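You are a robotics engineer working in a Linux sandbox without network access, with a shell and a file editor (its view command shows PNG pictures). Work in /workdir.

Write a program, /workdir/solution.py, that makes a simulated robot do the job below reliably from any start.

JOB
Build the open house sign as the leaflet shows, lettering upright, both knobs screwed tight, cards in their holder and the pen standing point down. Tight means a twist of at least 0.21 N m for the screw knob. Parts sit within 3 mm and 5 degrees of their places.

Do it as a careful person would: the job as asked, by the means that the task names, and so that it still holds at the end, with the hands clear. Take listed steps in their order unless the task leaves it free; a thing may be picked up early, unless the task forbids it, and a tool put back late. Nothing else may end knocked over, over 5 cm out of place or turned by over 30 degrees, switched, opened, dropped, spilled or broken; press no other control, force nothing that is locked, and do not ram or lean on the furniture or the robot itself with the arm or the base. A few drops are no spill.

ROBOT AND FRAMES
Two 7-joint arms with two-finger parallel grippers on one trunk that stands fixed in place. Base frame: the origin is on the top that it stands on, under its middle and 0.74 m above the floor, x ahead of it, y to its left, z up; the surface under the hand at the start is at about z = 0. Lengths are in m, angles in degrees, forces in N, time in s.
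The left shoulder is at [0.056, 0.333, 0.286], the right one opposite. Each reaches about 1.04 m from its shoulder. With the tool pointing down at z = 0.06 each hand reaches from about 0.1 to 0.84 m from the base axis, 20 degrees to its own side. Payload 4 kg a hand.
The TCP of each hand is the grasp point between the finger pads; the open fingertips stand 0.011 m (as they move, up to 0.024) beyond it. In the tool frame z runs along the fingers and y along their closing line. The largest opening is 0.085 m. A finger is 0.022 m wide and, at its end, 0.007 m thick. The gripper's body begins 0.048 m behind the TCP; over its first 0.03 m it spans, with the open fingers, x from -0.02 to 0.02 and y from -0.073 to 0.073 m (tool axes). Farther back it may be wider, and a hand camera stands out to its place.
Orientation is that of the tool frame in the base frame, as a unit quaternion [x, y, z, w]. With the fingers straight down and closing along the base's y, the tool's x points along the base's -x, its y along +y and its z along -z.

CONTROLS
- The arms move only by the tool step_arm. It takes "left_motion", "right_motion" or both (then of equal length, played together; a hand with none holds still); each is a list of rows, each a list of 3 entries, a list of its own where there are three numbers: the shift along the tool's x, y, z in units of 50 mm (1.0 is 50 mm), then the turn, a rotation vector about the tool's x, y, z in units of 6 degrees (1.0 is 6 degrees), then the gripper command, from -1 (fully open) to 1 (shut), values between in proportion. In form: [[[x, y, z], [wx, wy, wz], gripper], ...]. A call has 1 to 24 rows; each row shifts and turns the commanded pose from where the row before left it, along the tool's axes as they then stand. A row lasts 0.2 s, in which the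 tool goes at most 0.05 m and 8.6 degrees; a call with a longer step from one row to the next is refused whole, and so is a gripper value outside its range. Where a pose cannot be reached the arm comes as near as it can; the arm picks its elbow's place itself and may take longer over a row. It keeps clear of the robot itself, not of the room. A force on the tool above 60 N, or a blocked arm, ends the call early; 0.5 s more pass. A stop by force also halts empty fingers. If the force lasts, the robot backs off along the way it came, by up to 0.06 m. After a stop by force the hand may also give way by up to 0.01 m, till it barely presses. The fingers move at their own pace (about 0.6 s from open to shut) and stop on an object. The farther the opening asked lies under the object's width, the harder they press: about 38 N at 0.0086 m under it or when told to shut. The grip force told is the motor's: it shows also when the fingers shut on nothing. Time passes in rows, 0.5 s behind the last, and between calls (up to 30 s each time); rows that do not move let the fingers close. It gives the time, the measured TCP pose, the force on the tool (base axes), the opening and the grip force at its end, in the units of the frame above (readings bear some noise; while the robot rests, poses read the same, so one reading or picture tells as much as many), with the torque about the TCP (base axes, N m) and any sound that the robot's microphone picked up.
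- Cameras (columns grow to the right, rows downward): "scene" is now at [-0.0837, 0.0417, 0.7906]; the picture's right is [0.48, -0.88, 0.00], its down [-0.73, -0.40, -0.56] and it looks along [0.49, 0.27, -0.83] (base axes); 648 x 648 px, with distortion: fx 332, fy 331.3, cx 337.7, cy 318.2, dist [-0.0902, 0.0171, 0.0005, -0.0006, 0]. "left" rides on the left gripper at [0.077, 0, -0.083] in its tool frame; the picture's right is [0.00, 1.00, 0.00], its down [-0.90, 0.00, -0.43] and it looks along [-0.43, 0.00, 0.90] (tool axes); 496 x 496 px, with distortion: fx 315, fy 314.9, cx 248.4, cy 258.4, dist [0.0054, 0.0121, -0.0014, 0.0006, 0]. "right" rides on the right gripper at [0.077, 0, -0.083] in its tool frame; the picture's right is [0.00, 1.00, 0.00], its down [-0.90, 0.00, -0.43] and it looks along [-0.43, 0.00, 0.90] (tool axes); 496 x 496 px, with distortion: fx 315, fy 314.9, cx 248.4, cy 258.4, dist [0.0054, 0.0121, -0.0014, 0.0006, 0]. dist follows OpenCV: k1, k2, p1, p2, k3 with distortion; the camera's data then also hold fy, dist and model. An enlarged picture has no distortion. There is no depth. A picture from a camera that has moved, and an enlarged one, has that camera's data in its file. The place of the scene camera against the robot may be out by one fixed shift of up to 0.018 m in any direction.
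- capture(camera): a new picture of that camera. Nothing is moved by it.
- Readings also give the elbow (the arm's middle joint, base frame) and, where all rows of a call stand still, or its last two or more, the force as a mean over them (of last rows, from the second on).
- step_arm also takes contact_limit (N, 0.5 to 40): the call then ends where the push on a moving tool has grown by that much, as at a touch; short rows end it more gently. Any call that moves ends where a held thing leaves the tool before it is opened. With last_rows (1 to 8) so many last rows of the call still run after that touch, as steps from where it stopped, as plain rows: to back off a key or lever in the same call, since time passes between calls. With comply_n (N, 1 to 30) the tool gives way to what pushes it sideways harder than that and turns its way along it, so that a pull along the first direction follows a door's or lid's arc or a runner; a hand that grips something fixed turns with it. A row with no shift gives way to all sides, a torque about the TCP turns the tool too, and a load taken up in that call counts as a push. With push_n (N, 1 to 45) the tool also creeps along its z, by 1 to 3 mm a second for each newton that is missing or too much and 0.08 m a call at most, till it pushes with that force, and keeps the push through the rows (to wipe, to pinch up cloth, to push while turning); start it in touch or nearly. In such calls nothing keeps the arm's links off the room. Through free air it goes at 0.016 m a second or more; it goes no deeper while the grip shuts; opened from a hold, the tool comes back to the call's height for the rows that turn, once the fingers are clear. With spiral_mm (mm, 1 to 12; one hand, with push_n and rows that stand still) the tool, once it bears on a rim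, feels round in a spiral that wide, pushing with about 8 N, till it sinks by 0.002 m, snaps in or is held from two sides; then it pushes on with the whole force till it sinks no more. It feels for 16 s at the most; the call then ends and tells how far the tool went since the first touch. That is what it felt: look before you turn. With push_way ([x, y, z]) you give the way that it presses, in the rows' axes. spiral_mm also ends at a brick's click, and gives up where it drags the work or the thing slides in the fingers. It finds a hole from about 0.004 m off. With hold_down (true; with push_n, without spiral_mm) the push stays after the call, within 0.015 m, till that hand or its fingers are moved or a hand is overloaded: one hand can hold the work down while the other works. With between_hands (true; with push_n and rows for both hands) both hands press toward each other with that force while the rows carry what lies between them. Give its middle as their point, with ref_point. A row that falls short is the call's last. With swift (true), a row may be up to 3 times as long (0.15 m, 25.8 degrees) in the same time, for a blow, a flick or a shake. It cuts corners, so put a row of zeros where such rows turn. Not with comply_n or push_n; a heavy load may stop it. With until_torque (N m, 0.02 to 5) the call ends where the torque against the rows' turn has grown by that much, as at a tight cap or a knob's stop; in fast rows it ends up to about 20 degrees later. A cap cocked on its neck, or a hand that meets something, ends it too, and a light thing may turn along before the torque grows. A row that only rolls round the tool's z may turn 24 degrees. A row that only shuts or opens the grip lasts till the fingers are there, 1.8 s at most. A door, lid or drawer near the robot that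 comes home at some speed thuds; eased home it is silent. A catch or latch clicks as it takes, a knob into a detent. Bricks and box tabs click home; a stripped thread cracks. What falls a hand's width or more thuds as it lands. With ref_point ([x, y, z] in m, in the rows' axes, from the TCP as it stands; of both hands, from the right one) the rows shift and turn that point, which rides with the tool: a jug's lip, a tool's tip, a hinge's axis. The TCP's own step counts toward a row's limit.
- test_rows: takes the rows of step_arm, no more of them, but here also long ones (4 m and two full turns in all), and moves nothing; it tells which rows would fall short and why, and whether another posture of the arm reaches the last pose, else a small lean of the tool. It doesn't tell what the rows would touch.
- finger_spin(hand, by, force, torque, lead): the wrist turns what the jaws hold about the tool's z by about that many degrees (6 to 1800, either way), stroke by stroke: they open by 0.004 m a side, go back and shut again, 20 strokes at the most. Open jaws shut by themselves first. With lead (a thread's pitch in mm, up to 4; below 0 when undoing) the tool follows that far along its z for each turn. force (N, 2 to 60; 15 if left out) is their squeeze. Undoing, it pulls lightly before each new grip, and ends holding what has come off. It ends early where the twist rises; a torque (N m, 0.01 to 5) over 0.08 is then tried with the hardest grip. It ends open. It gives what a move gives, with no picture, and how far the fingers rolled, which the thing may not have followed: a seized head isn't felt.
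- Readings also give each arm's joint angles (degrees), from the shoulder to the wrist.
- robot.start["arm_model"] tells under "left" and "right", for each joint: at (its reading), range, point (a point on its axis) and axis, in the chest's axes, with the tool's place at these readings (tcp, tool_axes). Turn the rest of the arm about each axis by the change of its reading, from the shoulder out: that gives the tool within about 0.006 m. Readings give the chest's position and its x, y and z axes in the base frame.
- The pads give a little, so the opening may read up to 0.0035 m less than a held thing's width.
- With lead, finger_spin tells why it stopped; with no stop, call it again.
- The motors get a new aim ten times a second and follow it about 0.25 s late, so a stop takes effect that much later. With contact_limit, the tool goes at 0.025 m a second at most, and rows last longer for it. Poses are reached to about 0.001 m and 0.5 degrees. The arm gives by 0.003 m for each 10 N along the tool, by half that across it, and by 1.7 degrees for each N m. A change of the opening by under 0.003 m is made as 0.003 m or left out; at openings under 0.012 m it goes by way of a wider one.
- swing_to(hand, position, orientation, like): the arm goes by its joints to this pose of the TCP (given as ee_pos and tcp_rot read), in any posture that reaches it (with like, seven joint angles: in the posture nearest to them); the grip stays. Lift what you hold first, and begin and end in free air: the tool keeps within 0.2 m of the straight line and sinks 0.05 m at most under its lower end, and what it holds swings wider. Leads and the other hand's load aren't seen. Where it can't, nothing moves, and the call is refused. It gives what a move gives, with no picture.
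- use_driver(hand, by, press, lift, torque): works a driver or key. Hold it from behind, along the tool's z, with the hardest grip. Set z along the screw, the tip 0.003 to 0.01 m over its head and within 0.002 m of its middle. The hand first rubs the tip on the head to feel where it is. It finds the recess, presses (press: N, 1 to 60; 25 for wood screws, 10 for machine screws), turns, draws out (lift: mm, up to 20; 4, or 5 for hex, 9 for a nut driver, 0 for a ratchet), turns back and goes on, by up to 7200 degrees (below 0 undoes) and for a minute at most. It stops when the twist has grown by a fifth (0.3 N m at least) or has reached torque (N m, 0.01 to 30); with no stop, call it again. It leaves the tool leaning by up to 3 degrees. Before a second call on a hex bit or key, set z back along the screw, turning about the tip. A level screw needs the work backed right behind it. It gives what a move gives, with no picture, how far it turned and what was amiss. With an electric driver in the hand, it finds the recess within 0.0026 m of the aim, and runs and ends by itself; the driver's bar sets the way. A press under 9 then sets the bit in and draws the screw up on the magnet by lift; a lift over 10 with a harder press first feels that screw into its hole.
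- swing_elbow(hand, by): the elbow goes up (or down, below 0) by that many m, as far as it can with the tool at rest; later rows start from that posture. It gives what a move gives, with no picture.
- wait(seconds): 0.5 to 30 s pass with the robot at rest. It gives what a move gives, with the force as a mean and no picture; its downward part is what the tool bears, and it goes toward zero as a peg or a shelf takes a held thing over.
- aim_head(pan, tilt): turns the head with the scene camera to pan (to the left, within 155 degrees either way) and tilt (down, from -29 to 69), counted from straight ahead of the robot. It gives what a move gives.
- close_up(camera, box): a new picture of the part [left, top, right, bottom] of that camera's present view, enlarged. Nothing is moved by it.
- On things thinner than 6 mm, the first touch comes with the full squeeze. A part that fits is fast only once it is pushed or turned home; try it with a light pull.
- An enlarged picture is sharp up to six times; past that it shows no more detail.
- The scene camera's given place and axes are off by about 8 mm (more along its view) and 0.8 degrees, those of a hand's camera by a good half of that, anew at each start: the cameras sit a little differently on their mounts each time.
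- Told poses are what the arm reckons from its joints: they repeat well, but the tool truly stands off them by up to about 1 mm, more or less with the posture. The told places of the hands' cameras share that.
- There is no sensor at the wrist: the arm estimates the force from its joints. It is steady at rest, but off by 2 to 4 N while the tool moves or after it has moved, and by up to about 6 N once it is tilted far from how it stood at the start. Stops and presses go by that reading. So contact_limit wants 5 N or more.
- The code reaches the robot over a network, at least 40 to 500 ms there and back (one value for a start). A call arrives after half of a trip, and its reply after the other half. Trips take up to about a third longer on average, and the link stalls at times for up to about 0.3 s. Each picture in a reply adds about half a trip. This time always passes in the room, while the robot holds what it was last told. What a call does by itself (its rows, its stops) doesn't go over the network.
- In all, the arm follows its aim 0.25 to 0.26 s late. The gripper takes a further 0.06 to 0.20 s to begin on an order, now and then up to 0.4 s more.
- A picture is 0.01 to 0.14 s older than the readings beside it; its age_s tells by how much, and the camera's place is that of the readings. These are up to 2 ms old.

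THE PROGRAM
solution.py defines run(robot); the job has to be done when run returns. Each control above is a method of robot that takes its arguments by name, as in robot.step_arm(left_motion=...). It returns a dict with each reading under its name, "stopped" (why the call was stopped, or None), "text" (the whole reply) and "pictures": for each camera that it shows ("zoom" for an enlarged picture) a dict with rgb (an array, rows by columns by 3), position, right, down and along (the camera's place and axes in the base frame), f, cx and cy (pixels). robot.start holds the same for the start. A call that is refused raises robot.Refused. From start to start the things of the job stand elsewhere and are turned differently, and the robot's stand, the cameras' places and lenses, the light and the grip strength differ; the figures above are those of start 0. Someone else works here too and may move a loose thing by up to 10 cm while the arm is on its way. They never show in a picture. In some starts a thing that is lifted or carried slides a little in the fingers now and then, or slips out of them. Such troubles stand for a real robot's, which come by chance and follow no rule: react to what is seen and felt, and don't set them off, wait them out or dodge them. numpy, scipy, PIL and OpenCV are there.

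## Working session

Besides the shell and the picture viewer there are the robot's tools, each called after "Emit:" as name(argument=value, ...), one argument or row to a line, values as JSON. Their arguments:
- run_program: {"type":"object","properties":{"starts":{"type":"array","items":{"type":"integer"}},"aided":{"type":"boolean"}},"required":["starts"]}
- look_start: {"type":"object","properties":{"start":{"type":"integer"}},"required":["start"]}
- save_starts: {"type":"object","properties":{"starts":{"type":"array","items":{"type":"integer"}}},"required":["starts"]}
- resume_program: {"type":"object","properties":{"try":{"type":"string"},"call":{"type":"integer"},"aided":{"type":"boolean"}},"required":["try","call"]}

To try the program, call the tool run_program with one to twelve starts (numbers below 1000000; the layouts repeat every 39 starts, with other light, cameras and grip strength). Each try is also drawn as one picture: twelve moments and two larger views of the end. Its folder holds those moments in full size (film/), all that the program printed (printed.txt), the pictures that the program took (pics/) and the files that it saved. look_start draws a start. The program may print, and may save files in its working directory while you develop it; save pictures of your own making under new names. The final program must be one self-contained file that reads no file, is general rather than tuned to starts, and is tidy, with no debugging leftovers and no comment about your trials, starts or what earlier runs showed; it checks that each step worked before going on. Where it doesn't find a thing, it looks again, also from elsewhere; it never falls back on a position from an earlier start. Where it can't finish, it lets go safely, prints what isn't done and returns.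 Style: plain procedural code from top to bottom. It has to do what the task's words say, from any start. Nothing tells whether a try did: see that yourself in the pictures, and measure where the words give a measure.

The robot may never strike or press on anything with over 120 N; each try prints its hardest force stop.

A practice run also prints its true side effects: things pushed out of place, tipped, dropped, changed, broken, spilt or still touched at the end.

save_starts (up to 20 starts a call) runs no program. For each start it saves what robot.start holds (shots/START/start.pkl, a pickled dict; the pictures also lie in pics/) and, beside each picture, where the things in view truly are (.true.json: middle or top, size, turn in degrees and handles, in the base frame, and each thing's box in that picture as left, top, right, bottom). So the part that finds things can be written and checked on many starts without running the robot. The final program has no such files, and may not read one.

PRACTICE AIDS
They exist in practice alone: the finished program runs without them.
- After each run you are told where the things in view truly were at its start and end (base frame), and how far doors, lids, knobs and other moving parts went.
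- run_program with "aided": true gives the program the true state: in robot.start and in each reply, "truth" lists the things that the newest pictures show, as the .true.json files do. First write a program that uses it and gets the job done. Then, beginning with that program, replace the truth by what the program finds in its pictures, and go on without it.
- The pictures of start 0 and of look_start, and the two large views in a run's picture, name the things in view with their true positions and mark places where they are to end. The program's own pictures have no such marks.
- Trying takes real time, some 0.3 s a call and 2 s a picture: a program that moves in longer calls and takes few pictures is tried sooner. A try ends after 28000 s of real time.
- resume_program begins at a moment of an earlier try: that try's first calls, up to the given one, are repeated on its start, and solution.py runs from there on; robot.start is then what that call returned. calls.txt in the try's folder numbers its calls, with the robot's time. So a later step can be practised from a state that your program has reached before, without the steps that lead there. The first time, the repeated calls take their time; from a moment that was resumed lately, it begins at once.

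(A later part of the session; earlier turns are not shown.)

Emit:
run_program(
  starts=[0,7,40,41,51,54,55,59,64,66,67,72],
  aided=true,
)

```text
start 0: the program ran to its end; ended at 1491 s after 709 calls; force stops 0; side effects: none; picture: runs/024_start0/film.png
truly, at the start (base frame, m): grooved post middle [0.405, 0.69, 0.101], turned -90.0 degrees; grooved post middle [0.405, 0.6, 0.101], turned 90.0 degrees; green sign strip middle [0.275, 0.645, 0.023], turned -90.0 degrees; red sign panel middle [0.34, 0.645, 0.051], turned -90.0 degrees; blue sign strip middle [0.21, 0.645, 0.023], turned -90.0 degrees; cap rail middle [0.38, 0.39, 0.025], turned -90.0 degrees; card holder middle [0.152, 0.119, 0.02], turned 154.0 degrees; business card pack middle [0.378, 0.061, 0.034], turned -50.0 degrees; guest pen middle [0.375, 0.155, 0.072], turned -90.0 degrees; screw knob middle [0.292, 0.249, 0.023], turned 74.0 degrees; screw knob middle [0.382, 0.207, 0.023], turned 139.0 degrees; studio microphone middle [0.4, -0.188, 0.069], turned -90.0 degrees; white lead middle [0.312, -0.203, 0.003]; blue lead middle [0.246, -0.203, 0.003]; sign base middle [0.245, 0.39, 0.021], turned -90.0 degrees; red lead middle [0.18, -0.203, 0.003]
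truly, at the end (base frame, m): grooved post middle [0.28, 0.488, 0.109], turned -93.0 degrees; grooved post middle [0.28, 0.292, 0.109], turned 87.0 degrees; green sign strip middle [0.28, 0.39, 0.049], turned -90.0 degrees; red sign panel middle [0.28, 0.39, 0.107], turned -90.0 degrees; blue sign strip middle [0.28, 0.39, 0.165], turned -90.0 degrees; cap rail middle [0.279, 0.389, 0.187], turned -90.0 degrees; card holder middle [0.214, 0.43, 0.041], turned -90.0 degrees; business card pack middle [0.215, 0.43, 0.057], turned 90.0 degrees; guest pen middle [0.215, 0.314, 0.08], turned -116.0 degrees; screw knob middle [0.28, 0.292, 0.21], turned 113.0 degrees; screw knob middle [0.28, 0.487, 0.21], turned -126.0 degrees; desk camera middle [0.4, -0.313, 0.051], turned -90.0 degrees; studio microphone middle [0.4, -0.188, 0.069], turned -90.0 degrees; sign base middle [0.245, 0.39, 0.021], turned -90.0 degrees; white plug middle [0.329, -0.322, 0.006], turned -180.0 degrees; white plug middle [0.295, -0.322, 0.006], turned 180.0 degrees

start 7: the program ran to its end; ended at 247 s after 124 calls; force stops 0; side effects: none; picture: runs/024_start7/film.png
truly, at the start (base frame, m): grooved post middle [0.455, 0.69, 0.101], turned -90.0 degrees; grooved post middle [0.455, 0.6, 0.101], turned 90.0 degrees; green sign strip middle [0.325, 0.645, 0.023], turned -90.0 degrees; red sign panel middle [0.39, 0.645, 0.051], turned -90.0 degrees; blue sign strip middle [0.26, 0.645, 0.023], turned -90.0 degrees; cap rail middle [0.43, 0.39, 0.025], turned -90.0 degrees; card holder middle [0.207, 0.004, 0.014], turned 148.0 degrees; business card pack middle [0.34, 0.105, 0.034], turned -90.0 degrees; guest pen middle [0.425, 0.155, 0.072], turned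 -90.0 degrees; screw knob middle [0.229, 0.169, 0.023], turned -148.0 degrees; screw knob middle [0.44, 0.237, 0.023], turned 60.0 degrees; studio microphone middle [0.45, -0.188, 0.069], turned -90.0 degrees; sign parts board middle [0.355, 0.39, 0.017], turned -90.0 degrees; white lead middle [0.362, -0.203, 0.003]; sign leaflet middle [0.614, 0.402, 0.133], turned -91.0 degrees; sign base middle [0.295, 0.39, 0.021], turned -90.0 degrees
truly, at the end (base frame, m): grooved post middle [0.455, 0.69, 0.101], turned -90.0 degrees; grooved post middle [0.455, 0.6, 0.101], turned 90.0 degrees; green sign strip middle [0.325, 0.645, 0.023], turned -90.0 degrees; red sign panel middle [0.39, 0.645, 0.051], turned -90.0 degrees; blue sign strip middle [0.26, 0.645, 0.023], turned -90.0 degrees; cap rail middle [0.43, 0.39, 0.025], turned -90.0 degrees; card holder middle [0.207, 0.004, 0.014], turned 148.0 degrees; business card pack middle [0.34, 0.105, 0.034], turned -90.0 degrees; guest pen middle [0.425, 0.155, 0.072], turned -90.0 degrees; screw knob middle [0.229, 0.169, 0.023], turned -148.0 degrees; screw knob middle [0.44, 0.237, 0.023], turned 60.0 degrees; desk camera middle [0.45, -0.313, 0.051], turned -90.0 degrees; white plug middle [0.345, -0.322, 0.006], turned 180.0 degrees; white plug middle [0.379, -0.322, 0.006], turned -180.0 degrees; blue plug middle [0.313, -0.322, 0.006], turned 180.0 degrees; studio microphone middle [0.45, -0.188, 0.069], turned -90.0 degrees

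start 40: the program ran to its end; ended at 561 s after 282 calls; force stops 0; side effects: none; picture: runs/024_start40/film.png
truly, at the start (base frame, m): grooved post middle [0.455, 0.74, 0.101], turned -90.0 degrees; grooved post middle [0.455, 0.65, 0.101], turned 90.0 degrees; green sign strip middle [0.325, 0.695, 0.023], turned -90.0 degrees; red sign panel middle [0.39, 0.695, 0.051], turned -90.0 degrees; blue sign strip middle [0.26, 0.695, 0.023], turned -90.0 degrees; cap rail middle [0.43, 0.44, 0.025], turned -90.0 degrees; card holder middle [0.207, 0.175, 0.021], turned -19.0 degrees; business card pack middle [0.384, 0.081, 0.034], turned 83.0 degrees; guest pen middle [0.425, 0.205, 0.072], turned -90.0 degrees; screw knob middle [0.152, 0.335, 0.015], turned -147.0 degrees; screw knob middle [0.532, 0.254, 0.019], turned -3.0 degrees; sign parts board middle [0.355, 0.44, 0.017], turned -90.0 degrees; sign base middle [0.295, 0.44, 0.021], turned -90.0 degrees; studio microphone middle [0.45, -0.138, 0.069], turned -90.0 degrees; sign leaflet middle [0.654, 0.427, 0.133], turned -91.0 degrees; white lead middle [0.362, -0.153, 0.003]
truly, at the end (base frame, m): grooved post middle [0.455, 0.74, 0.101], turned -90.0 degrees; grooved post middle [0.455, 0.65, 0.101], turned 90.0 degrees; green sign strip middle [0.325, 0.695, 0.023], turned -90.0 degrees; red sign panel middle [0.39, 0.695, 0.051], turned -90.0 degrees; blue sign strip middle [0.26, 0.695, 0.023], turned -90.0 degrees; cap rail middle [0.43, 0.44, 0.025], turned -90.0 degrees; card holder middle [0.207, 0.175, 0.021], turned -19.0 degrees; business card pack middle [0.384, 0.081, 0.034], turned 83.0 degrees; guest pen middle [0.425, 0.205, 0.072], turned -90.0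 degrees; screw knob middle [0.152, 0.335, 0.015], turned -147.0 degrees; screw knob middle [0.455, 0.28, 0.027], turned -168.0 degrees; desk camera middle [0.45, -0.263, 0.051], turned -90.0 degrees; white plug middle [0.345, -0.272, 0.006], turned 180.0 degrees; white plug middle [0.379, -0.272, 0.006], turned -180.0 degrees; blue plug middle [0.313, -0.272, 0.006], turned 180.0 degrees; blue plug middle [0.279, -0.272, 0.006], turned 180.0 degrees

start 41: the program ran to its end; ended at 1320 s after 613 calls; force stops 0; side effects: none; picture: runs/024_start41/film.png
truly, at the start (base frame, m): grooved post middle [0.455, 0.64, 0.101], turned -90.0 degrees; grooved post middle [0.455, 0.55, 0.101], turned 90.0 degrees; green sign strip middle [0.325, 0.595, 0.023], turned -90.0 degrees; red sign panel middle [0.39, 0.595, 0.051], turned -90.0 degrees; blue sign strip middle [0.26, 0.595, 0.023], turned -90.0 degrees; cap rail middle [0.43, 0.34, 0.025], turned -90.0 degrees; card holder middle [0.22, 0.017, 0.022], turned 33.0 degrees; business card pack middle [0.531, 0.064, 0.007], turned 81.0 degrees; guest pen middle [0.425, 0.105, 0.072], turned -90.0 degrees; screw knob middle [0.295, 0.139, 0.023], turned 106.0 degrees; screw knob middle [0.376, 0.16, 0.023], turned -146.0 degrees; sign leaflet middle [0.628, 0.4, 0.133], turned -84.0 degrees; sign parts board middle [0.355, 0.34, 0.017], turned -90.0 degrees; sign base middle [0.295, 0.34, 0.021], turned -90.0 degrees; studio microphone middle [0.45, -0.238, 0.069], turned -90.0 degrees; white lead middle [0.362, -0.253, 0.003]
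truly, at the end (base frame, m): grooved post middle [0.33, 0.438, 0.109], turned -93.0 degrees; grooved post middle [0.33, 0.242, 0.109], turned 87.0 degrees; green sign strip middle [0.33, 0.339, 0.049], turned -90.0 degrees; red sign panel middle [0.33, 0.34, 0.107], turned -90.0 degrees; blue sign strip middle [0.33, 0.339, 0.165], turned -90.0 degrees; cap rail middle [0.331, 0.34, 0.187], turned -90.0 degrees; card holder middle [0.265, 0.38, 0.041], turned 90.0 degrees; business card pack middle [0.265, 0.38, 0.057], turned 90.0 degrees; guest pen middle [0.265, 0.265, 0.08], turned -130.0 degrees; screw knob middle [0.33, 0.242, 0.21], turned -131.0 degrees; screw knob middle [0.33, 0.438, 0.21], turned -70.0 degrees; sign base middle [0.295, 0.34, 0.021], turned -90.0 degrees; studio microphone middle [0.45, -0.238, 0.069], turned -90.0 degrees; desk camera middle [0.45, -0.363, 0.051], turned -90.0 degrees; white lead middle [0.362, -0.253, 0.003]; white plug middle [0.345, -0.372, 0.006], turned 180.0 degrees

start 51: the program ran to its end; ended at 1215 s after 560 calls; force stops 0; side effects: none; picture: runs/024_start51/film.png
truly, at the start (base frame, m): grooved post middle [0.455, 0.64, 0.101], turned -90.0 degrees; grooved post middle [0.455, 0.55, 0.101], turned 90.0 degrees; green sign strip middle [0.325, 0.595, 0.023], turned -90.0 degrees; red sign panel middle [0.39, 0.595, 0.051], turned -90.0 degrees; blue sign strip middle [0.26, 0.595, 0.023], turned -90.0 degrees; cap rail middle [0.43, 0.34, 0.025], turned -90.0 degrees; card holder middle [0.194, 0.027, 0.019], turned 130.0 degrees; business card pack middle [0.427, 0.022, 0.034], turned -107.0 degrees; guest pen middle [0.425, 0.105, 0.072], turned -90.0 degrees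; screw knob middle [0.177, 0.187, 0.015], turned 75.0 degrees; screw knob middle [0.517, 0.403, 0.018], turned 29.0 degrees; studio microphone middle [0.45, -0.238, 0.069], turned -90.0 degrees; white lead middle [0.362, -0.253, 0.003]
truly, at the end (base frame, m): grooved post middle [0.33, 0.438, 0.109], turned -92.0 degrees; grooved post middle [0.33, 0.242, 0.109], turned 87.0 degrees; red sign panel middle [0.33, 0.34, 0.107], turned -90.0 degrees; blue sign strip middle [0.33, 0.339, 0.165], turned -90.0 degrees; cap rail middle [0.331, 0.339, 0.187], turned -90.0 degrees; business card pack middle [0.426, 0.022, 0.034], turned -107.0 degrees; guest pen middle [0.425, 0.105, 0.072], turned -90.0 degrees; screw knob middle [0.33, 0.438, 0.21], turned 47.0 degrees; studio microphone middle [0.45, -0.238, 0.069], turned -90.0 degrees; white lead middle [0.362, -0.253, 0.003]; blue lead middle [0.296, -0.253, 0.003]; red lead middle [0.23, -0.253, 0.003]; desk camera middle [0.45, -0.363, 0.051], turned -90.0 degrees; white plug middle [0.379, -0.372, 0.006], turned -180.0 degrees; white plug middle [0.345, -0.372, 0.006], turned 180.0 degrees; blue plug middle [0.313, -0.372, 0.006], turned 180.0 degrees

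start 54: the program ran to its end; ended at 382 s after 244 calls; force stops 0; side effects: none; picture: runs/024_start54/film.png
truly, at the start (base frame, m): grooved post middle [0.455, 0.74, 0.101], turned -90.0 degrees; grooved post middle [0.455, 0.65, 0.101], turned 90.0 degrees; green sign strip middle [0.325, 0.695, 0.023], turned -90.0 degrees; red sign panel middle [0.39, 0.695, 0.051], turned -90.0 degrees; blue sign strip middle [0.26, 0.695, 0.023], turned -90.0 degrees; cap rail middle [0.43, 0.44, 0.025], turned -90.0 degrees; card holder middle [0.19, 0.093, 0.018], turned 129.0 degrees; business card pack middle [0.427, 0.045, 0.012], turned 35.0 degrees; guest pen middle [0.425, 0.205, 0.072], turned -90.0 degrees; screw knob middle [0.315, 0.088, 0.023], turned -90.0 degrees; screw knob middle [0.532, 0.375, 0.015], turned 51.0 degrees; studio microphone middle [0.45, -0.138, 0.069], turned -90.0 degrees; white lead middle [0.362, -0.153, 0.003]; blue lead middle [0.296, -0.153, 0.003]; red lead middle [0.23, -0.153, 0.003]; desk camera middle [0.45, -0.263, 0.051], turned -90.0 degrees
truly, at the end (base frame, m): grooved post middle [0.33, 0.538, 0.109], turned -90.0 degrees; grooved post middle [0.33, 0.342, 0.109], turned 90.0 degrees; green sign strip middle [0.346, 0.687, 0.016], turned -90.0 degrees; red sign panel middle [0.39, 0.695, 0.051], turned -90.0 degrees; blue sign strip middle [0.26, 0.695, 0.023], turned -90.0 degrees; cap rail middle [0.43, 0.44, 0.025], turned -90.0 degrees; card holder middle [0.189, 0.093, 0.018], turned 129.0 degrees; business card pack middle [0.427, 0.045, 0.012], turned 35.0 degrees; guest pen middle [0.425, 0.205, 0.072], turned -90.0 degrees; screw knob middle [0.164, 0.771, 0.019], turned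 158.0 degrees; screw knob middle [0.455, 0.28, 0.027], turned 161.0 degrees; desk camera middle [0.45, -0.263, 0.051], turned -90.0 degrees; white plug middle [0.345, -0.272, 0.006], turned 180.0 degrees; white plug middle [0.379, -0.272, 0.006], turned -180.0 degrees; blue plug middle [0.313, -0.272, 0.006], turned 180.0 degrees; blue plug middle [0.279, -0.272, 0.006], turned 180.0 degrees

start 55: the program ran to its end; ended at 1314 s after 631 calls; force stops 0; side effects: none; picture: runs/024_start55/film.png
truly, at the start (base frame, m): grooved post middle [0.455, 0.74, 0.101], turned -90.0 degrees; grooved post middle [0.455, 0.65, 0.101], turned 90.0 degrees; green sign strip middle [0.325, 0.695, 0.023], turned -90.0 degrees; red sign panel middle [0.39, 0.695, 0.051], turned -90.0 degrees; blue sign strip middle [0.26, 0.695, 0.023], turned -90.0 degrees; cap rail middle [0.43, 0.44, 0.025], turned -90.0 degrees; card holder middle [0.209, 0.109, 0.021], turned 73.0 degrees; business card pack middle [0.378, 0.115, 0.034], turned 61.0 degrees; guest pen middle [0.425, 0.205, 0.072], turned -90.0 degrees; screw knob middle [0.182, 0.23, 0.015], turned 25.0 degrees; screw knob middle [0.513, 0.297, 0.016], turned -41.0 degrees; studio microphone middle [0.45, -0.138, 0.069], turned -90.0 degrees; sign leaflet middle [0.651, 0.313, 0.133], turned -92.0 degrees; white lead middle [0.362, -0.153, 0.003]; blue lead middle [0.296, -0.153, 0.003]; sign base middle [0.295, 0.44, 0.021], turned -90.0 degrees
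truly, at the end (base frame, m): grooved post middle [0.33, 0.538, 0.109], turned -93.0 degrees; grooved post middle [0.33, 0.342, 0.109], turned 88.0 degrees; green sign strip middle [0.33, 0.44, 0.049], turned -90.0 degrees; red sign panel middle [0.33, 0.44, 0.107], turned -90.0 degrees; blue sign strip middle [0.33, 0.44, 0.165], turned -90.0 degrees; cap rail middle [0.329, 0.441, 0.187], turned -90.0 degrees; card holder middle [0.264, 0.48, 0.041], turned -90.0 degrees; business card pack middle [0.264, 0.48, 0.057], turned -91.0 degrees; guest pen middle [0.264, 0.365, 0.08], turned -84.0 degrees; screw knob middle [0.33, 0.538, 0.21], turned 47.0 degrees; screw knob middle [0.33, 0.342, 0.21], turned -117.0 degrees; desk camera middle [0.45, -0.262, 0.051], turned -90.0 degrees; sign base middle [0.295, 0.44, 0.021], turned -90.0 degrees; white plug middle [0.345, -0.272, 0.006], turned 180.0 degrees; white plug middle [0.379, -0.272, 0.006], turned -180.0 degrees; blue plug middle [0.313, -0.272, 0.006], turned -180.0 degrees

start 59: the program crashed; ended at 474 s after 300 calls; force stops 0; side effects: sign main is still touched; picture: runs/024_start59/film.png
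truly, at the start (base frame, m): grooved post middle [0.455, 0.74, 0.101], turned -90.0 degrees; grooved post middle [0.455, 0.65, 0.101], turned 90.0 degrees; green sign strip middle [0.325, 0.695, 0.023], turned -90.0 degrees; red sign panel middle [0.39, 0.695, 0.051], turned -90.0 degrees; blue sign strip middle [0.26, 0.695, 0.023], turned -90.0 degrees; cap rail middle [0.43, 0.44, 0.025], turned -90.0 degrees; card holder middle [0.224, 0.203, 0.022], turned 159.0 degrees; business card pack middle [0.395, 0.042, 0.026], turned 177.0 degrees; guest pen middle [0.425, 0.205, 0.072], turned -90.0 degrees; screw knob middle [0.221, 0.596, 0.023], turned -102.0 degrees; screw knob middle [0.544, 0.5, 0.015], turned -166.0 degrees; studio microphone middle [0.45, -0.138, 0.069], turned -90.0 degrees; white lead middle [0.362, -0.153, 0.003]; blue lead middle [0.296, -0.153, 0.003]; red lead middle [0.23, -0.153, 0.003]; desk camera middle [0.45, -0.263, 0.051], turned -90.0 degrees
truly, at the end (base frame, m): grooved post middle [0.33, 0.538, 0.109], turned -90.0 degrees; grooved post middle [0.33, 0.342, 0.109], turned 91.0 degrees; green sign strip middle [0.329, 0.44, 0.049], turned -90.0 degrees; red sign panel middle [0.389, 0.682, 0.087], turned -90.0 degrees; blue sign strip middle [0.26, 0.695, 0.023], turned -90.0 degrees; cap rail middle [0.43, 0.44, 0.025], turned -90.0 degrees; card holder middle [0.224, 0.203, 0.022], turned 159.0 degrees; business card pack middle [0.395, 0.042, 0.026], turned 177.0 degrees; guest pen middle [0.425, 0.205, 0.072], turned -90.0 degrees; screw knob middle [0.455, 0.28, 0.027], turned 66.0 degrees; screw knob middle [0.455, 0.12, 0.027], turned 176.0 degrees; sign parts board middle [0.355, 0.44, 0.017], turned -90.0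 degrees; sign base middle [0.295, 0.44, 0.021], turned -90.0 degrees; sign leaflet middle [0.653, 0.515, 0.133], turned -87.0 degrees; desk camera middle [0.45, -0.263, 0.051], turned -90.0 degrees; white plug middle [0.345, -0.272, 0.006], turned 180.0 degrees
Traceback (most recent call last):
  File "solution.py", line 1979, in run
    else: pickle.dump(robot.start['pictures'],open('first.pkl','wb')); _run(Spy(robot))
                                                                       ~~~~^^^^^^^^^^^^
  File "solution.py", line 1888, in run
    build()
    ~~~~~^^
  File "solution.py", line 1873, in build
    bring(name, goals_for, in_place)
    ~~~~~^^^^^^^^^^^^^^^^^^^^^^^^^^^
  File "solution.py", line 1930, in g
    try: r=f(*a,**k)
           ~^^^^^^^^
  File "solution.py", line 1797, in bring
    set_down(name)
    ~~~~~~~~^^^^^^
  File "solution.py", line 1700, in set_down
    put(name, place)
    ~~~^^^^^^^^^^^^^
  File "solution.py", line 1930, in g
    try: r=f(*a,**k)
           ~^^^^^^^^
  File "solution.py", line 1671, in put
    if lower_into(place, correction @ seat, feel) < np.clip(0.3 * entry, 0.003, 0.006) or not entry:
       ~~~~~~~~~~^^^^^^^^^^^^^^^^^^^^^^^^^^^^^^^^
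  File "solution.py", line 1930, in g
    try: r=f(*a,**k)
           ~^^^^^^^^
  File "solution.py", line 1630, in lower_into
    for left in [entry - 0.036] * (entry > 0.04) + [-0.003]:
                ~~~~~~~~~~~~~~~~^~~~~~~~~~~~~~~~
TypeError: can't multiply sequence by non-int of type 'numpy.bool'

start 64: the program ran to its end; ended at 1233 s after 545 calls; force stops 0; side effects: none; picture: runs/024_start64/film.png
truly, at the start (base frame, m): grooved post middle [0.405, 0.69, 0.101], turned -90.0 degrees; grooved post middle [0.405, 0.6, 0.101], turned 90.0 degrees; green sign strip middle [0.275, 0.645, 0.023], turned -90.0 degrees; red sign panel middle [0.34, 0.645, 0.051], turned -90.0 degrees; blue sign strip middle [0.21, 0.645, 0.023], turned -90.0 degrees; cap rail middle [0.38, 0.39, 0.025], turned -90.0 degrees; card holder middle [0.189, 0.142, 0.022], turned -54.0 degrees; business card pack middle [0.299, 0.02, 0.032], turned 63.0 degrees; guest pen middle [0.375, 0.155, 0.072], turned -90.0 degrees; screw knob middle [0.219, 0.236, 0.023], turned 109.0 degrees; screw knob middle [0.316, 0.17, 0.023], turned -108.0 degrees; studio microphone middle [0.4, -0.188, 0.069], turned -90.0 degrees; sign leaflet middle [0.564, 0.262, 0.133], turned -88.0 degrees; white lead middle [0.312, -0.203, 0.003]; blue lead middle [0.246, -0.203, 0.003]
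truly, at the end (base frame, m): grooved post middle [0.28, 0.488, 0.109], turned -94.0 degrees; grooved post middle [0.28, 0.292, 0.109], turned 87.0 degrees; green sign strip middle [0.28, 0.39, 0.049], turned -90.0 degrees; red sign panel middle [0.28, 0.39, 0.107], turned -90.0 degrees; blue sign strip middle [0.28, 0.39, 0.165], turned -90.0 degrees; cap rail middle [0.28, 0.389, 0.187], turned -90.0 degrees; card holder middle [0.214, 0.429, 0.041], turned 90.0 degrees; business card pack middle [0.214, 0.429, 0.057], turned -90.0 degrees; guest pen middle [0.214, 0.314, 0.08], turned -106.0 degrees; screw knob middle [0.28, 0.292, 0.21], turned -76.0 degrees; screw knob middle [0.28, 0.488, 0.21], turned -127.0 degrees; desk camera middle [0.4, -0.313, 0.051], turned -90.0 degrees; studio microphone middle [0.4, -0.188, 0.069], turned -90.0 degrees; sign base middle [0.245, 0.39, 0.021], turned -90.0 degrees; white plug middle [0.329, -0.322, 0.006], turned -180.0 degrees; white plug middle [0.295, -0.322, 0.006], turned 180.0 degrees

start 66: the program ran to its end; ended at 1395 s after 642 calls; force stops 0; side effects: none; picture: runs/024_start66/film.png
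truly, at the start (base frame, m): grooved post middle [0.405, 0.69, 0.101], turned -90.0 degrees; grooved post middle [0.405, 0.6, 0.101], turned 90.0 degrees; green sign strip middle [0.275, 0.645, 0.023], turned -90.0 degrees; red sign panel middle [0.34, 0.645, 0.051], turned -90.0 degrees; blue sign strip middle [0.21, 0.645, 0.023], turned -90.0 degrees; cap rail middle [0.38, 0.39, 0.025], turned -90.0 degrees; card holder middle [0.042, 0.144, 0.014], turned 54.0 degrees; business card pack middle [0.323, 0.046, 0.034], turned 68.0 degrees; guest pen middle [0.375, 0.155, 0.072], turned -90.0 degrees; screw knob middle [0.128, 0.224, 0.015], turned -158.0 degrees; screw knob middle [0.459, 0.373, 0.016], turned -48.0 degrees; studio microphone middle [0.4, -0.188, 0.069], turned -90.0 degrees; white lead middle [0.312, -0.203, 0.003]; blue lead middle [0.246, -0.203, 0.003]; sign base middle [0.245, 0.39, 0.021], turned -90.0 degrees; red lead middle [0.18, -0.203, 0.003]
truly, at the end (base frame, m): grooved post middle [0.28, 0.488, 0.109], turned -93.0 degrees; green sign strip middle [0.28, 0.389, 0.049], turned -90.0 degrees; red sign panel middle [0.28, 0.39, 0.107], turned -90.0 degrees; blue sign strip middle [0.28, 0.39, 0.165], turned -90.0 degrees; cap rail middle [0.28, 0.39, 0.187], turned -90.0 degrees; card holder middle [-0.012, 0.079, 0.014], turned 47.0 degrees; business card pack middle [0.32, 0.047, 0.034], turned 77.0 degrees; guest pen middle [0.375, 0.155, 0.072], turned -90.0 degrees; screw knob middle [0.28, 0.487, 0.21], turned 44.0 degrees; desk camera middle [0.4, -0.313, 0.051], turned -90.0 degrees; studio microphone middle [0.4, -0.188, 0.069], turned -90.0 degrees; white plug middle [0.329, -0.322, 0.006], turned -180.0 degrees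; white plug middle [0.295, -0.322, 0.006], turned 180.0 degrees; blue plug middle [0.263, -0.322, 0.006], turned 180.0 degrees; white lead middle [0.312, -0.203, 0.003]; blue plug middle [0.229, -0.322, 0.006], turned 180.0 degrees

start 67: the program ran to its end; ended at 1803 s after 786 calls; force stops 0; side effects: none; picture: runs/024_start67/film.png
truly, at the start (base frame, m): grooved post middle [0.405, 0.64, 0.101], turned -90.0 degrees; grooved post middle [0.405, 0.55, 0.101], turned 90.0 degrees; green sign strip middle [0.275, 0.595, 0.023], turned -90.0 degrees; red sign panel middle [0.34, 0.595, 0.051], turned -90.0 degrees; blue sign strip middle [0.21, 0.595, 0.023], turned -90.0 degrees; cap rail middle [0.38, 0.34, 0.025], turned -90.0 degrees; card holder middle [0.034, 0.11, 0.014], turned 21.0 degrees; business card pack middle [0.433, 0.08, 0.034], turned -105.0 degrees; guest pen middle [0.375, 0.105, 0.072], turned -90.0 degrees; screw knob middle [0.235, 0.134, 0.023], turned -177.0 degrees; screw knob middle [0.498, 0.205, 0.015], turned 14.0 degrees; sign parts board middle [0.305, 0.34, 0.017], turned -90.0 degrees; sign leaflet middle [0.607, 0.256, 0.133], turned -91.0 degrees; studio microphone middle [0.4, -0.238, 0.069], turned -90.0 degrees; sign base middle [0.245, 0.34, 0.021], turned -90.0 degrees; white lead middle [0.312, -0.253, 0.003]
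truly, at the end (base frame, m): grooved post middle [0.28, 0.438, 0.109], turned -92.0 degrees; grooved post middle [0.28, 0.242, 0.109], turned 87.0 degrees; green sign strip middle [0.28, 0.34, 0.049], turned -90.0 degrees; red sign panel middle [0.28, 0.34, 0.107], turned -90.0 degrees; blue sign strip middle [0.28, 0.34, 0.165], turned -90.0 degrees; cap rail middle [0.28, 0.34, 0.187], turned -89.0 degrees; card holder middle [0.215, 0.38, 0.041], turned 90.0 degrees; business card pack middle [0.215, 0.382, 0.057], turned -90.0 degrees; guest pen middle [0.214, 0.264, 0.08], turned -100.0 degrees; screw knob middle [0.28, 0.243, 0.21], turned -3.0 degrees; screw knob middle [0.28, 0.438, 0.21], turned -179.0 degrees; studio microphone middle [0.4, -0.238, 0.069], turned -90.0 degrees; desk camera middle [0.4, -0.363, 0.051], turned -90.0 degrees; sign base middle [0.245, 0.34, 0.021], turned -90.0 degrees; white plug middle [0.329, -0.372, 0.006], turned -180.0 degrees; white lead middle [0.312, -0.253, 0.003]

start 72: the program ran to its end; ended at 1323 s after 607 calls; force stops 0; side effects: none; picture: runs/024_start72/film.png
truly, at the start (base frame, m): grooved post middle [0.455, 0.74, 0.101], turned -90.0 degrees; grooved post middle [0.455, 0.65, 0.101], turned 90.0 degrees; green sign strip middle [0.325, 0.695, 0.023], turned -90.0 degrees; red sign panel middle [0.39, 0.695, 0.051], turned -90.0 degrees; blue sign strip middle [0.26, 0.695, 0.023], turned -90.0 degrees; cap rail middle [0.43, 0.44, 0.025], turned -90.0 degrees; card holder middle [0.239, 0.104, 0.022], turned 89.0 degrees; business card pack middle [0.354, 0.045, 0.007], turned 8.0 degrees; guest pen middle [0.425, 0.205, 0.072], turned -90.0 degrees; screw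 knob middle [0.173, 0.37, 0.015], turned 37.0 degrees; screw knob middle [0.443, 0.263, 0.023], turned 101.0 degrees; sign parts board middle [0.355, 0.44, 0.017], turned -90.0 degrees; sign base middle [0.295, 0.44, 0.021], turned -90.0 degrees; studio microphone middle [0.45, -0.138, 0.069], turned -90.0 degrees; white lead middle [0.362, -0.153, 0.003]; blue lead middle [0.296, -0.153, 0.003]
truly, at the end (base frame, m): grooved post middle [0.33, 0.537, 0.109], turned -93.0 degrees; grooved post middle [0.33, 0.342, 0.109], turned 87.0 degrees; green sign strip middle [0.33, 0.439, 0.049], turned -90.0 degrees; red sign panel middle [0.33, 0.439, 0.107], turned -90.0 degrees; blue sign strip middle [0.33, 0.439, 0.165], turned -90.0 degrees; cap rail middle [0.329, 0.439, 0.187], turned -90.0 degrees; card holder middle [0.265, 0.48, 0.041], turned -89.0 degrees; business card pack middle [0.265, 0.479, 0.057], turned 90.0 degrees; guest pen middle [0.264, 0.364, 0.08], turned -98.0 degrees; screw knob middle [0.33, 0.342, 0.21], turned -156.0 degrees; screw knob middle [0.33, 0.537, 0.21], turned 65.0 degrees; desk camera middle [0.45, -0.263, 0.051], turned -90.0 degrees; sign base middle [0.295, 0.44, 0.021], turned -90.0 degrees; white plug middle [0.345, -0.272, 0.006], turned 180.0 degrees; white plug middle [0.379, -0.272, 0.006], turned -180.0 degrees; blue plug middle [0.313, -0.272, 0.006], turned 180.0 degrees
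```

```bash
cd /workdir && python sm.py 24
```

```text
024_start72 ['605 1322.3 END cpu 111 pics 157'] picks 15 lowerings 17 OK worst 1.7mm 3deg

024_start59 ['298 473.3 END cpu 75 pics 81'] picks 7 lowerings 8 BAD red sign panel 250mm 3deg; blue sign strip 300mm 0deg; cap rail 190mm 0deg; screw knob 230mm 0deg worst 1.0mm 1deg
    288 455.5 TROUBLE in put : the red panel has slid too far in the fingers
    Traceback (most recent call last):
    TypeError: can't multiply sequence by non-int of type 'numpy.bool'
024_start64 ['543 1231.9 END cpu 78 pics 132'] picks 15 lowerings 17 OK worst 1.4mm 4deg

024_start41 ['611 1319.9 END cpu 115 pics 160'] picks 15 lowerings 17 OK worst 1.4mm 3deg

024_start67 ['784 1802.1 END cpu 127 pics 185'] picks 21 lowerings 25 OK worst 2.0mm 3deg
    234 461.1 stop: step_arm stopped in row 3 (left hand): the held thing left the tool; the commanded pose is now the measured one F [0.5, 1.3, -1.7] w 0
    235 464.1 TROUBLE in move : the arm was stopped: stopped in row 3 (left hand): the held thing left the tool; the commanded pose is now the measured on
    268 522.3 stop: step_arm stopped in row 2 (left hand): the held thing left the tool; the commanded pose is now the measured one F [-0.6, 0.6, 0.8] w 0
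    269 530.9 TROUBLE in lower_into : the green strip has slipped out of the fingers
    280 553.2 TROUBLE in plan_move : there is no way to grip the green strip
    413 775.2 stop: step_arm stopped in row 11 (left hand): the held thing left the tool; the commanded pose is now the measured one F [-0.8, 0.3, -1.0] w
    413 775.2 SOUND ['thud']
    ... 9 more
    519 981.2 stop: finger_spin the jaws are shut, and hold nothing F [-1.0, -0.1, -0.8] w 0.0
024_start51 ['558 1214.7 END cpu 114 pics 132'] picks 14 lowerings 16 (no truth)
    162 281.8 stop: step_arm stopped in row 17 (left hand): the held thing left the tool; the commanded pose is now the measured one F [0.5, -0.6, 3.2] w 
    163 286.7 TROUBLE in move : the arm was stopped: stopped in row 17 (left hand): the held thing left the tool; the commanded pose is now the measured o
    512 1149.9 TROUBLE in move : the arm fell short of its aim
    531 1180.0 TROUBLE in move : the arm fell short of its aim
    533 1182.3 TROUBLE in move : the arm fell short of its aim
    535 1184.5 TROUBLE in move : the arm fell short of its aim
    537 1186.8 TROUBLE in move : the arm fell short of its aim
    ... 9 more
    553 1204.8 TROUBLE in move : the arm fell short of its aim
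024_start54 ['242 382.0 END cpu 57 pics 63'] picks 6 lowerings 5 (no truth)
    220 350.4 stop: step_arm stopped in row 3 (left hand): the held thing left the tool; the commanded pose is now the measured one F [0.7, -1.0, -0.2] w 
    221 353.0 TROUBLE in move : the arm was stopped: stopped in row 3 (left hand): the held thing left the tool; the commanded pose is now the measured on
    231 362.8 TROUBLE in plan_move : there is no way to grip the green strip
    240 372.6 TROUBLE in plan_move : there is no way to grip the green strip
    241 375.4 PRINT Stopped: there is no way to grip the green strip. Not in place: green strip, red panel, blue strip, rail, first knob, second knob, hol
024_start7 ['122 246.8 END cpu 34 pics 42'] picks 0 lowerings 0 (no truth)
    121 245.2 TROUBLE in locate : the green strip was not found
    121 245.2 PRINT Stopped: the green strip was not found. Not in place: first post, second post, green strip, red panel, blue strip, rail, first knob, s
024_start40 ['280 560.8 END cpu 105 pics 65'] picks 2 lowerings 2 (no truth)
    120 238.7 stop: step_arm stopped in row 3 (left hand): the arm was blocked (arm near the robot's body); the commanded pose is now the m F [-0.3, -0.3,
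    121 241.5 TROUBLE in move : the arm was stopped: stopped in row 3 (left hand): the arm was blocked (arm near the robot's body); the commanded pose is 
    136 268.2 stop: step_arm stopped in row 4 (left hand): the arm was blocked (arm near the robot's body); the commanded pose is now the m F [-2.0, -2.2,
    137 270.7 TROUBLE in move : the arm was stopped: stopped in row 4 (left hand): the arm was blocked (arm near the robot's body); the commanded pose is 
    152 299.9 TROUBLE in move : the arm fell short of its aim
    166 327.9 TROUBLE in move : the arm fell short of its aim
    180 355.6 TROUBLE in move : the arm fell short of its aim
    ... 8 more
    279 553.5 PRINT Stopped: the second knob is not in its place. Not in place: first post, second post, green strip, red panel, blue strip, rail, first k
024_start66 ['640 1394.8 END cpu 127 pics 151'] picks 17 lowerings 15 (no truth)
    111 211.1 stop: step_arm stopped in row 2 (left hand): the held thing left the tool; the commanded pose is now the measured one F [1.7, 0.2, -0.1] w 0
    112 213.2 TROUBLE in move : the arm was stopped: stopped in row 2 (left hand): the held thing left the tool; the commanded pose is now the measured on
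    184 318.8 stop: step_arm stopped in row 4 (left hand): the held thing left the tool; the commanded pose is now the measured one F [2.7, -0.6, -0.9] w 
    184 318.8 SOUND ['thud']
    185 321.0 TROUBLE in move : the arm was stopped: stopped in row 4 (left hand): the held thing left the tool; the commanded pose is now the measured on
    222 380.5 TROUBLE in take : the fingers met something on the way to the second knob
    581 1250.9 TROUBLE in take : the holder is not rightly between the fingers
    ... 3 more
    639 1386.3 PRINT Stopped: there is no way to grip the holder. Not in place: holder, cards, pen.
024_start0 ['707 1490.6 END cpu 193 pics 183'] picks 18 lowerings 20 OK worst 1.7mm 3deg
    550 1219.1 TROUBLE in put : the holder has slid too far in the fingers
    580 1283.6 TROUBLE in take : the holder is not rightly between the fingers
024_start55 ['629 1313.8 END cpu 116 pics 164'] picks 16 lowerings 18 OK worst 1.7mm 3deg
```

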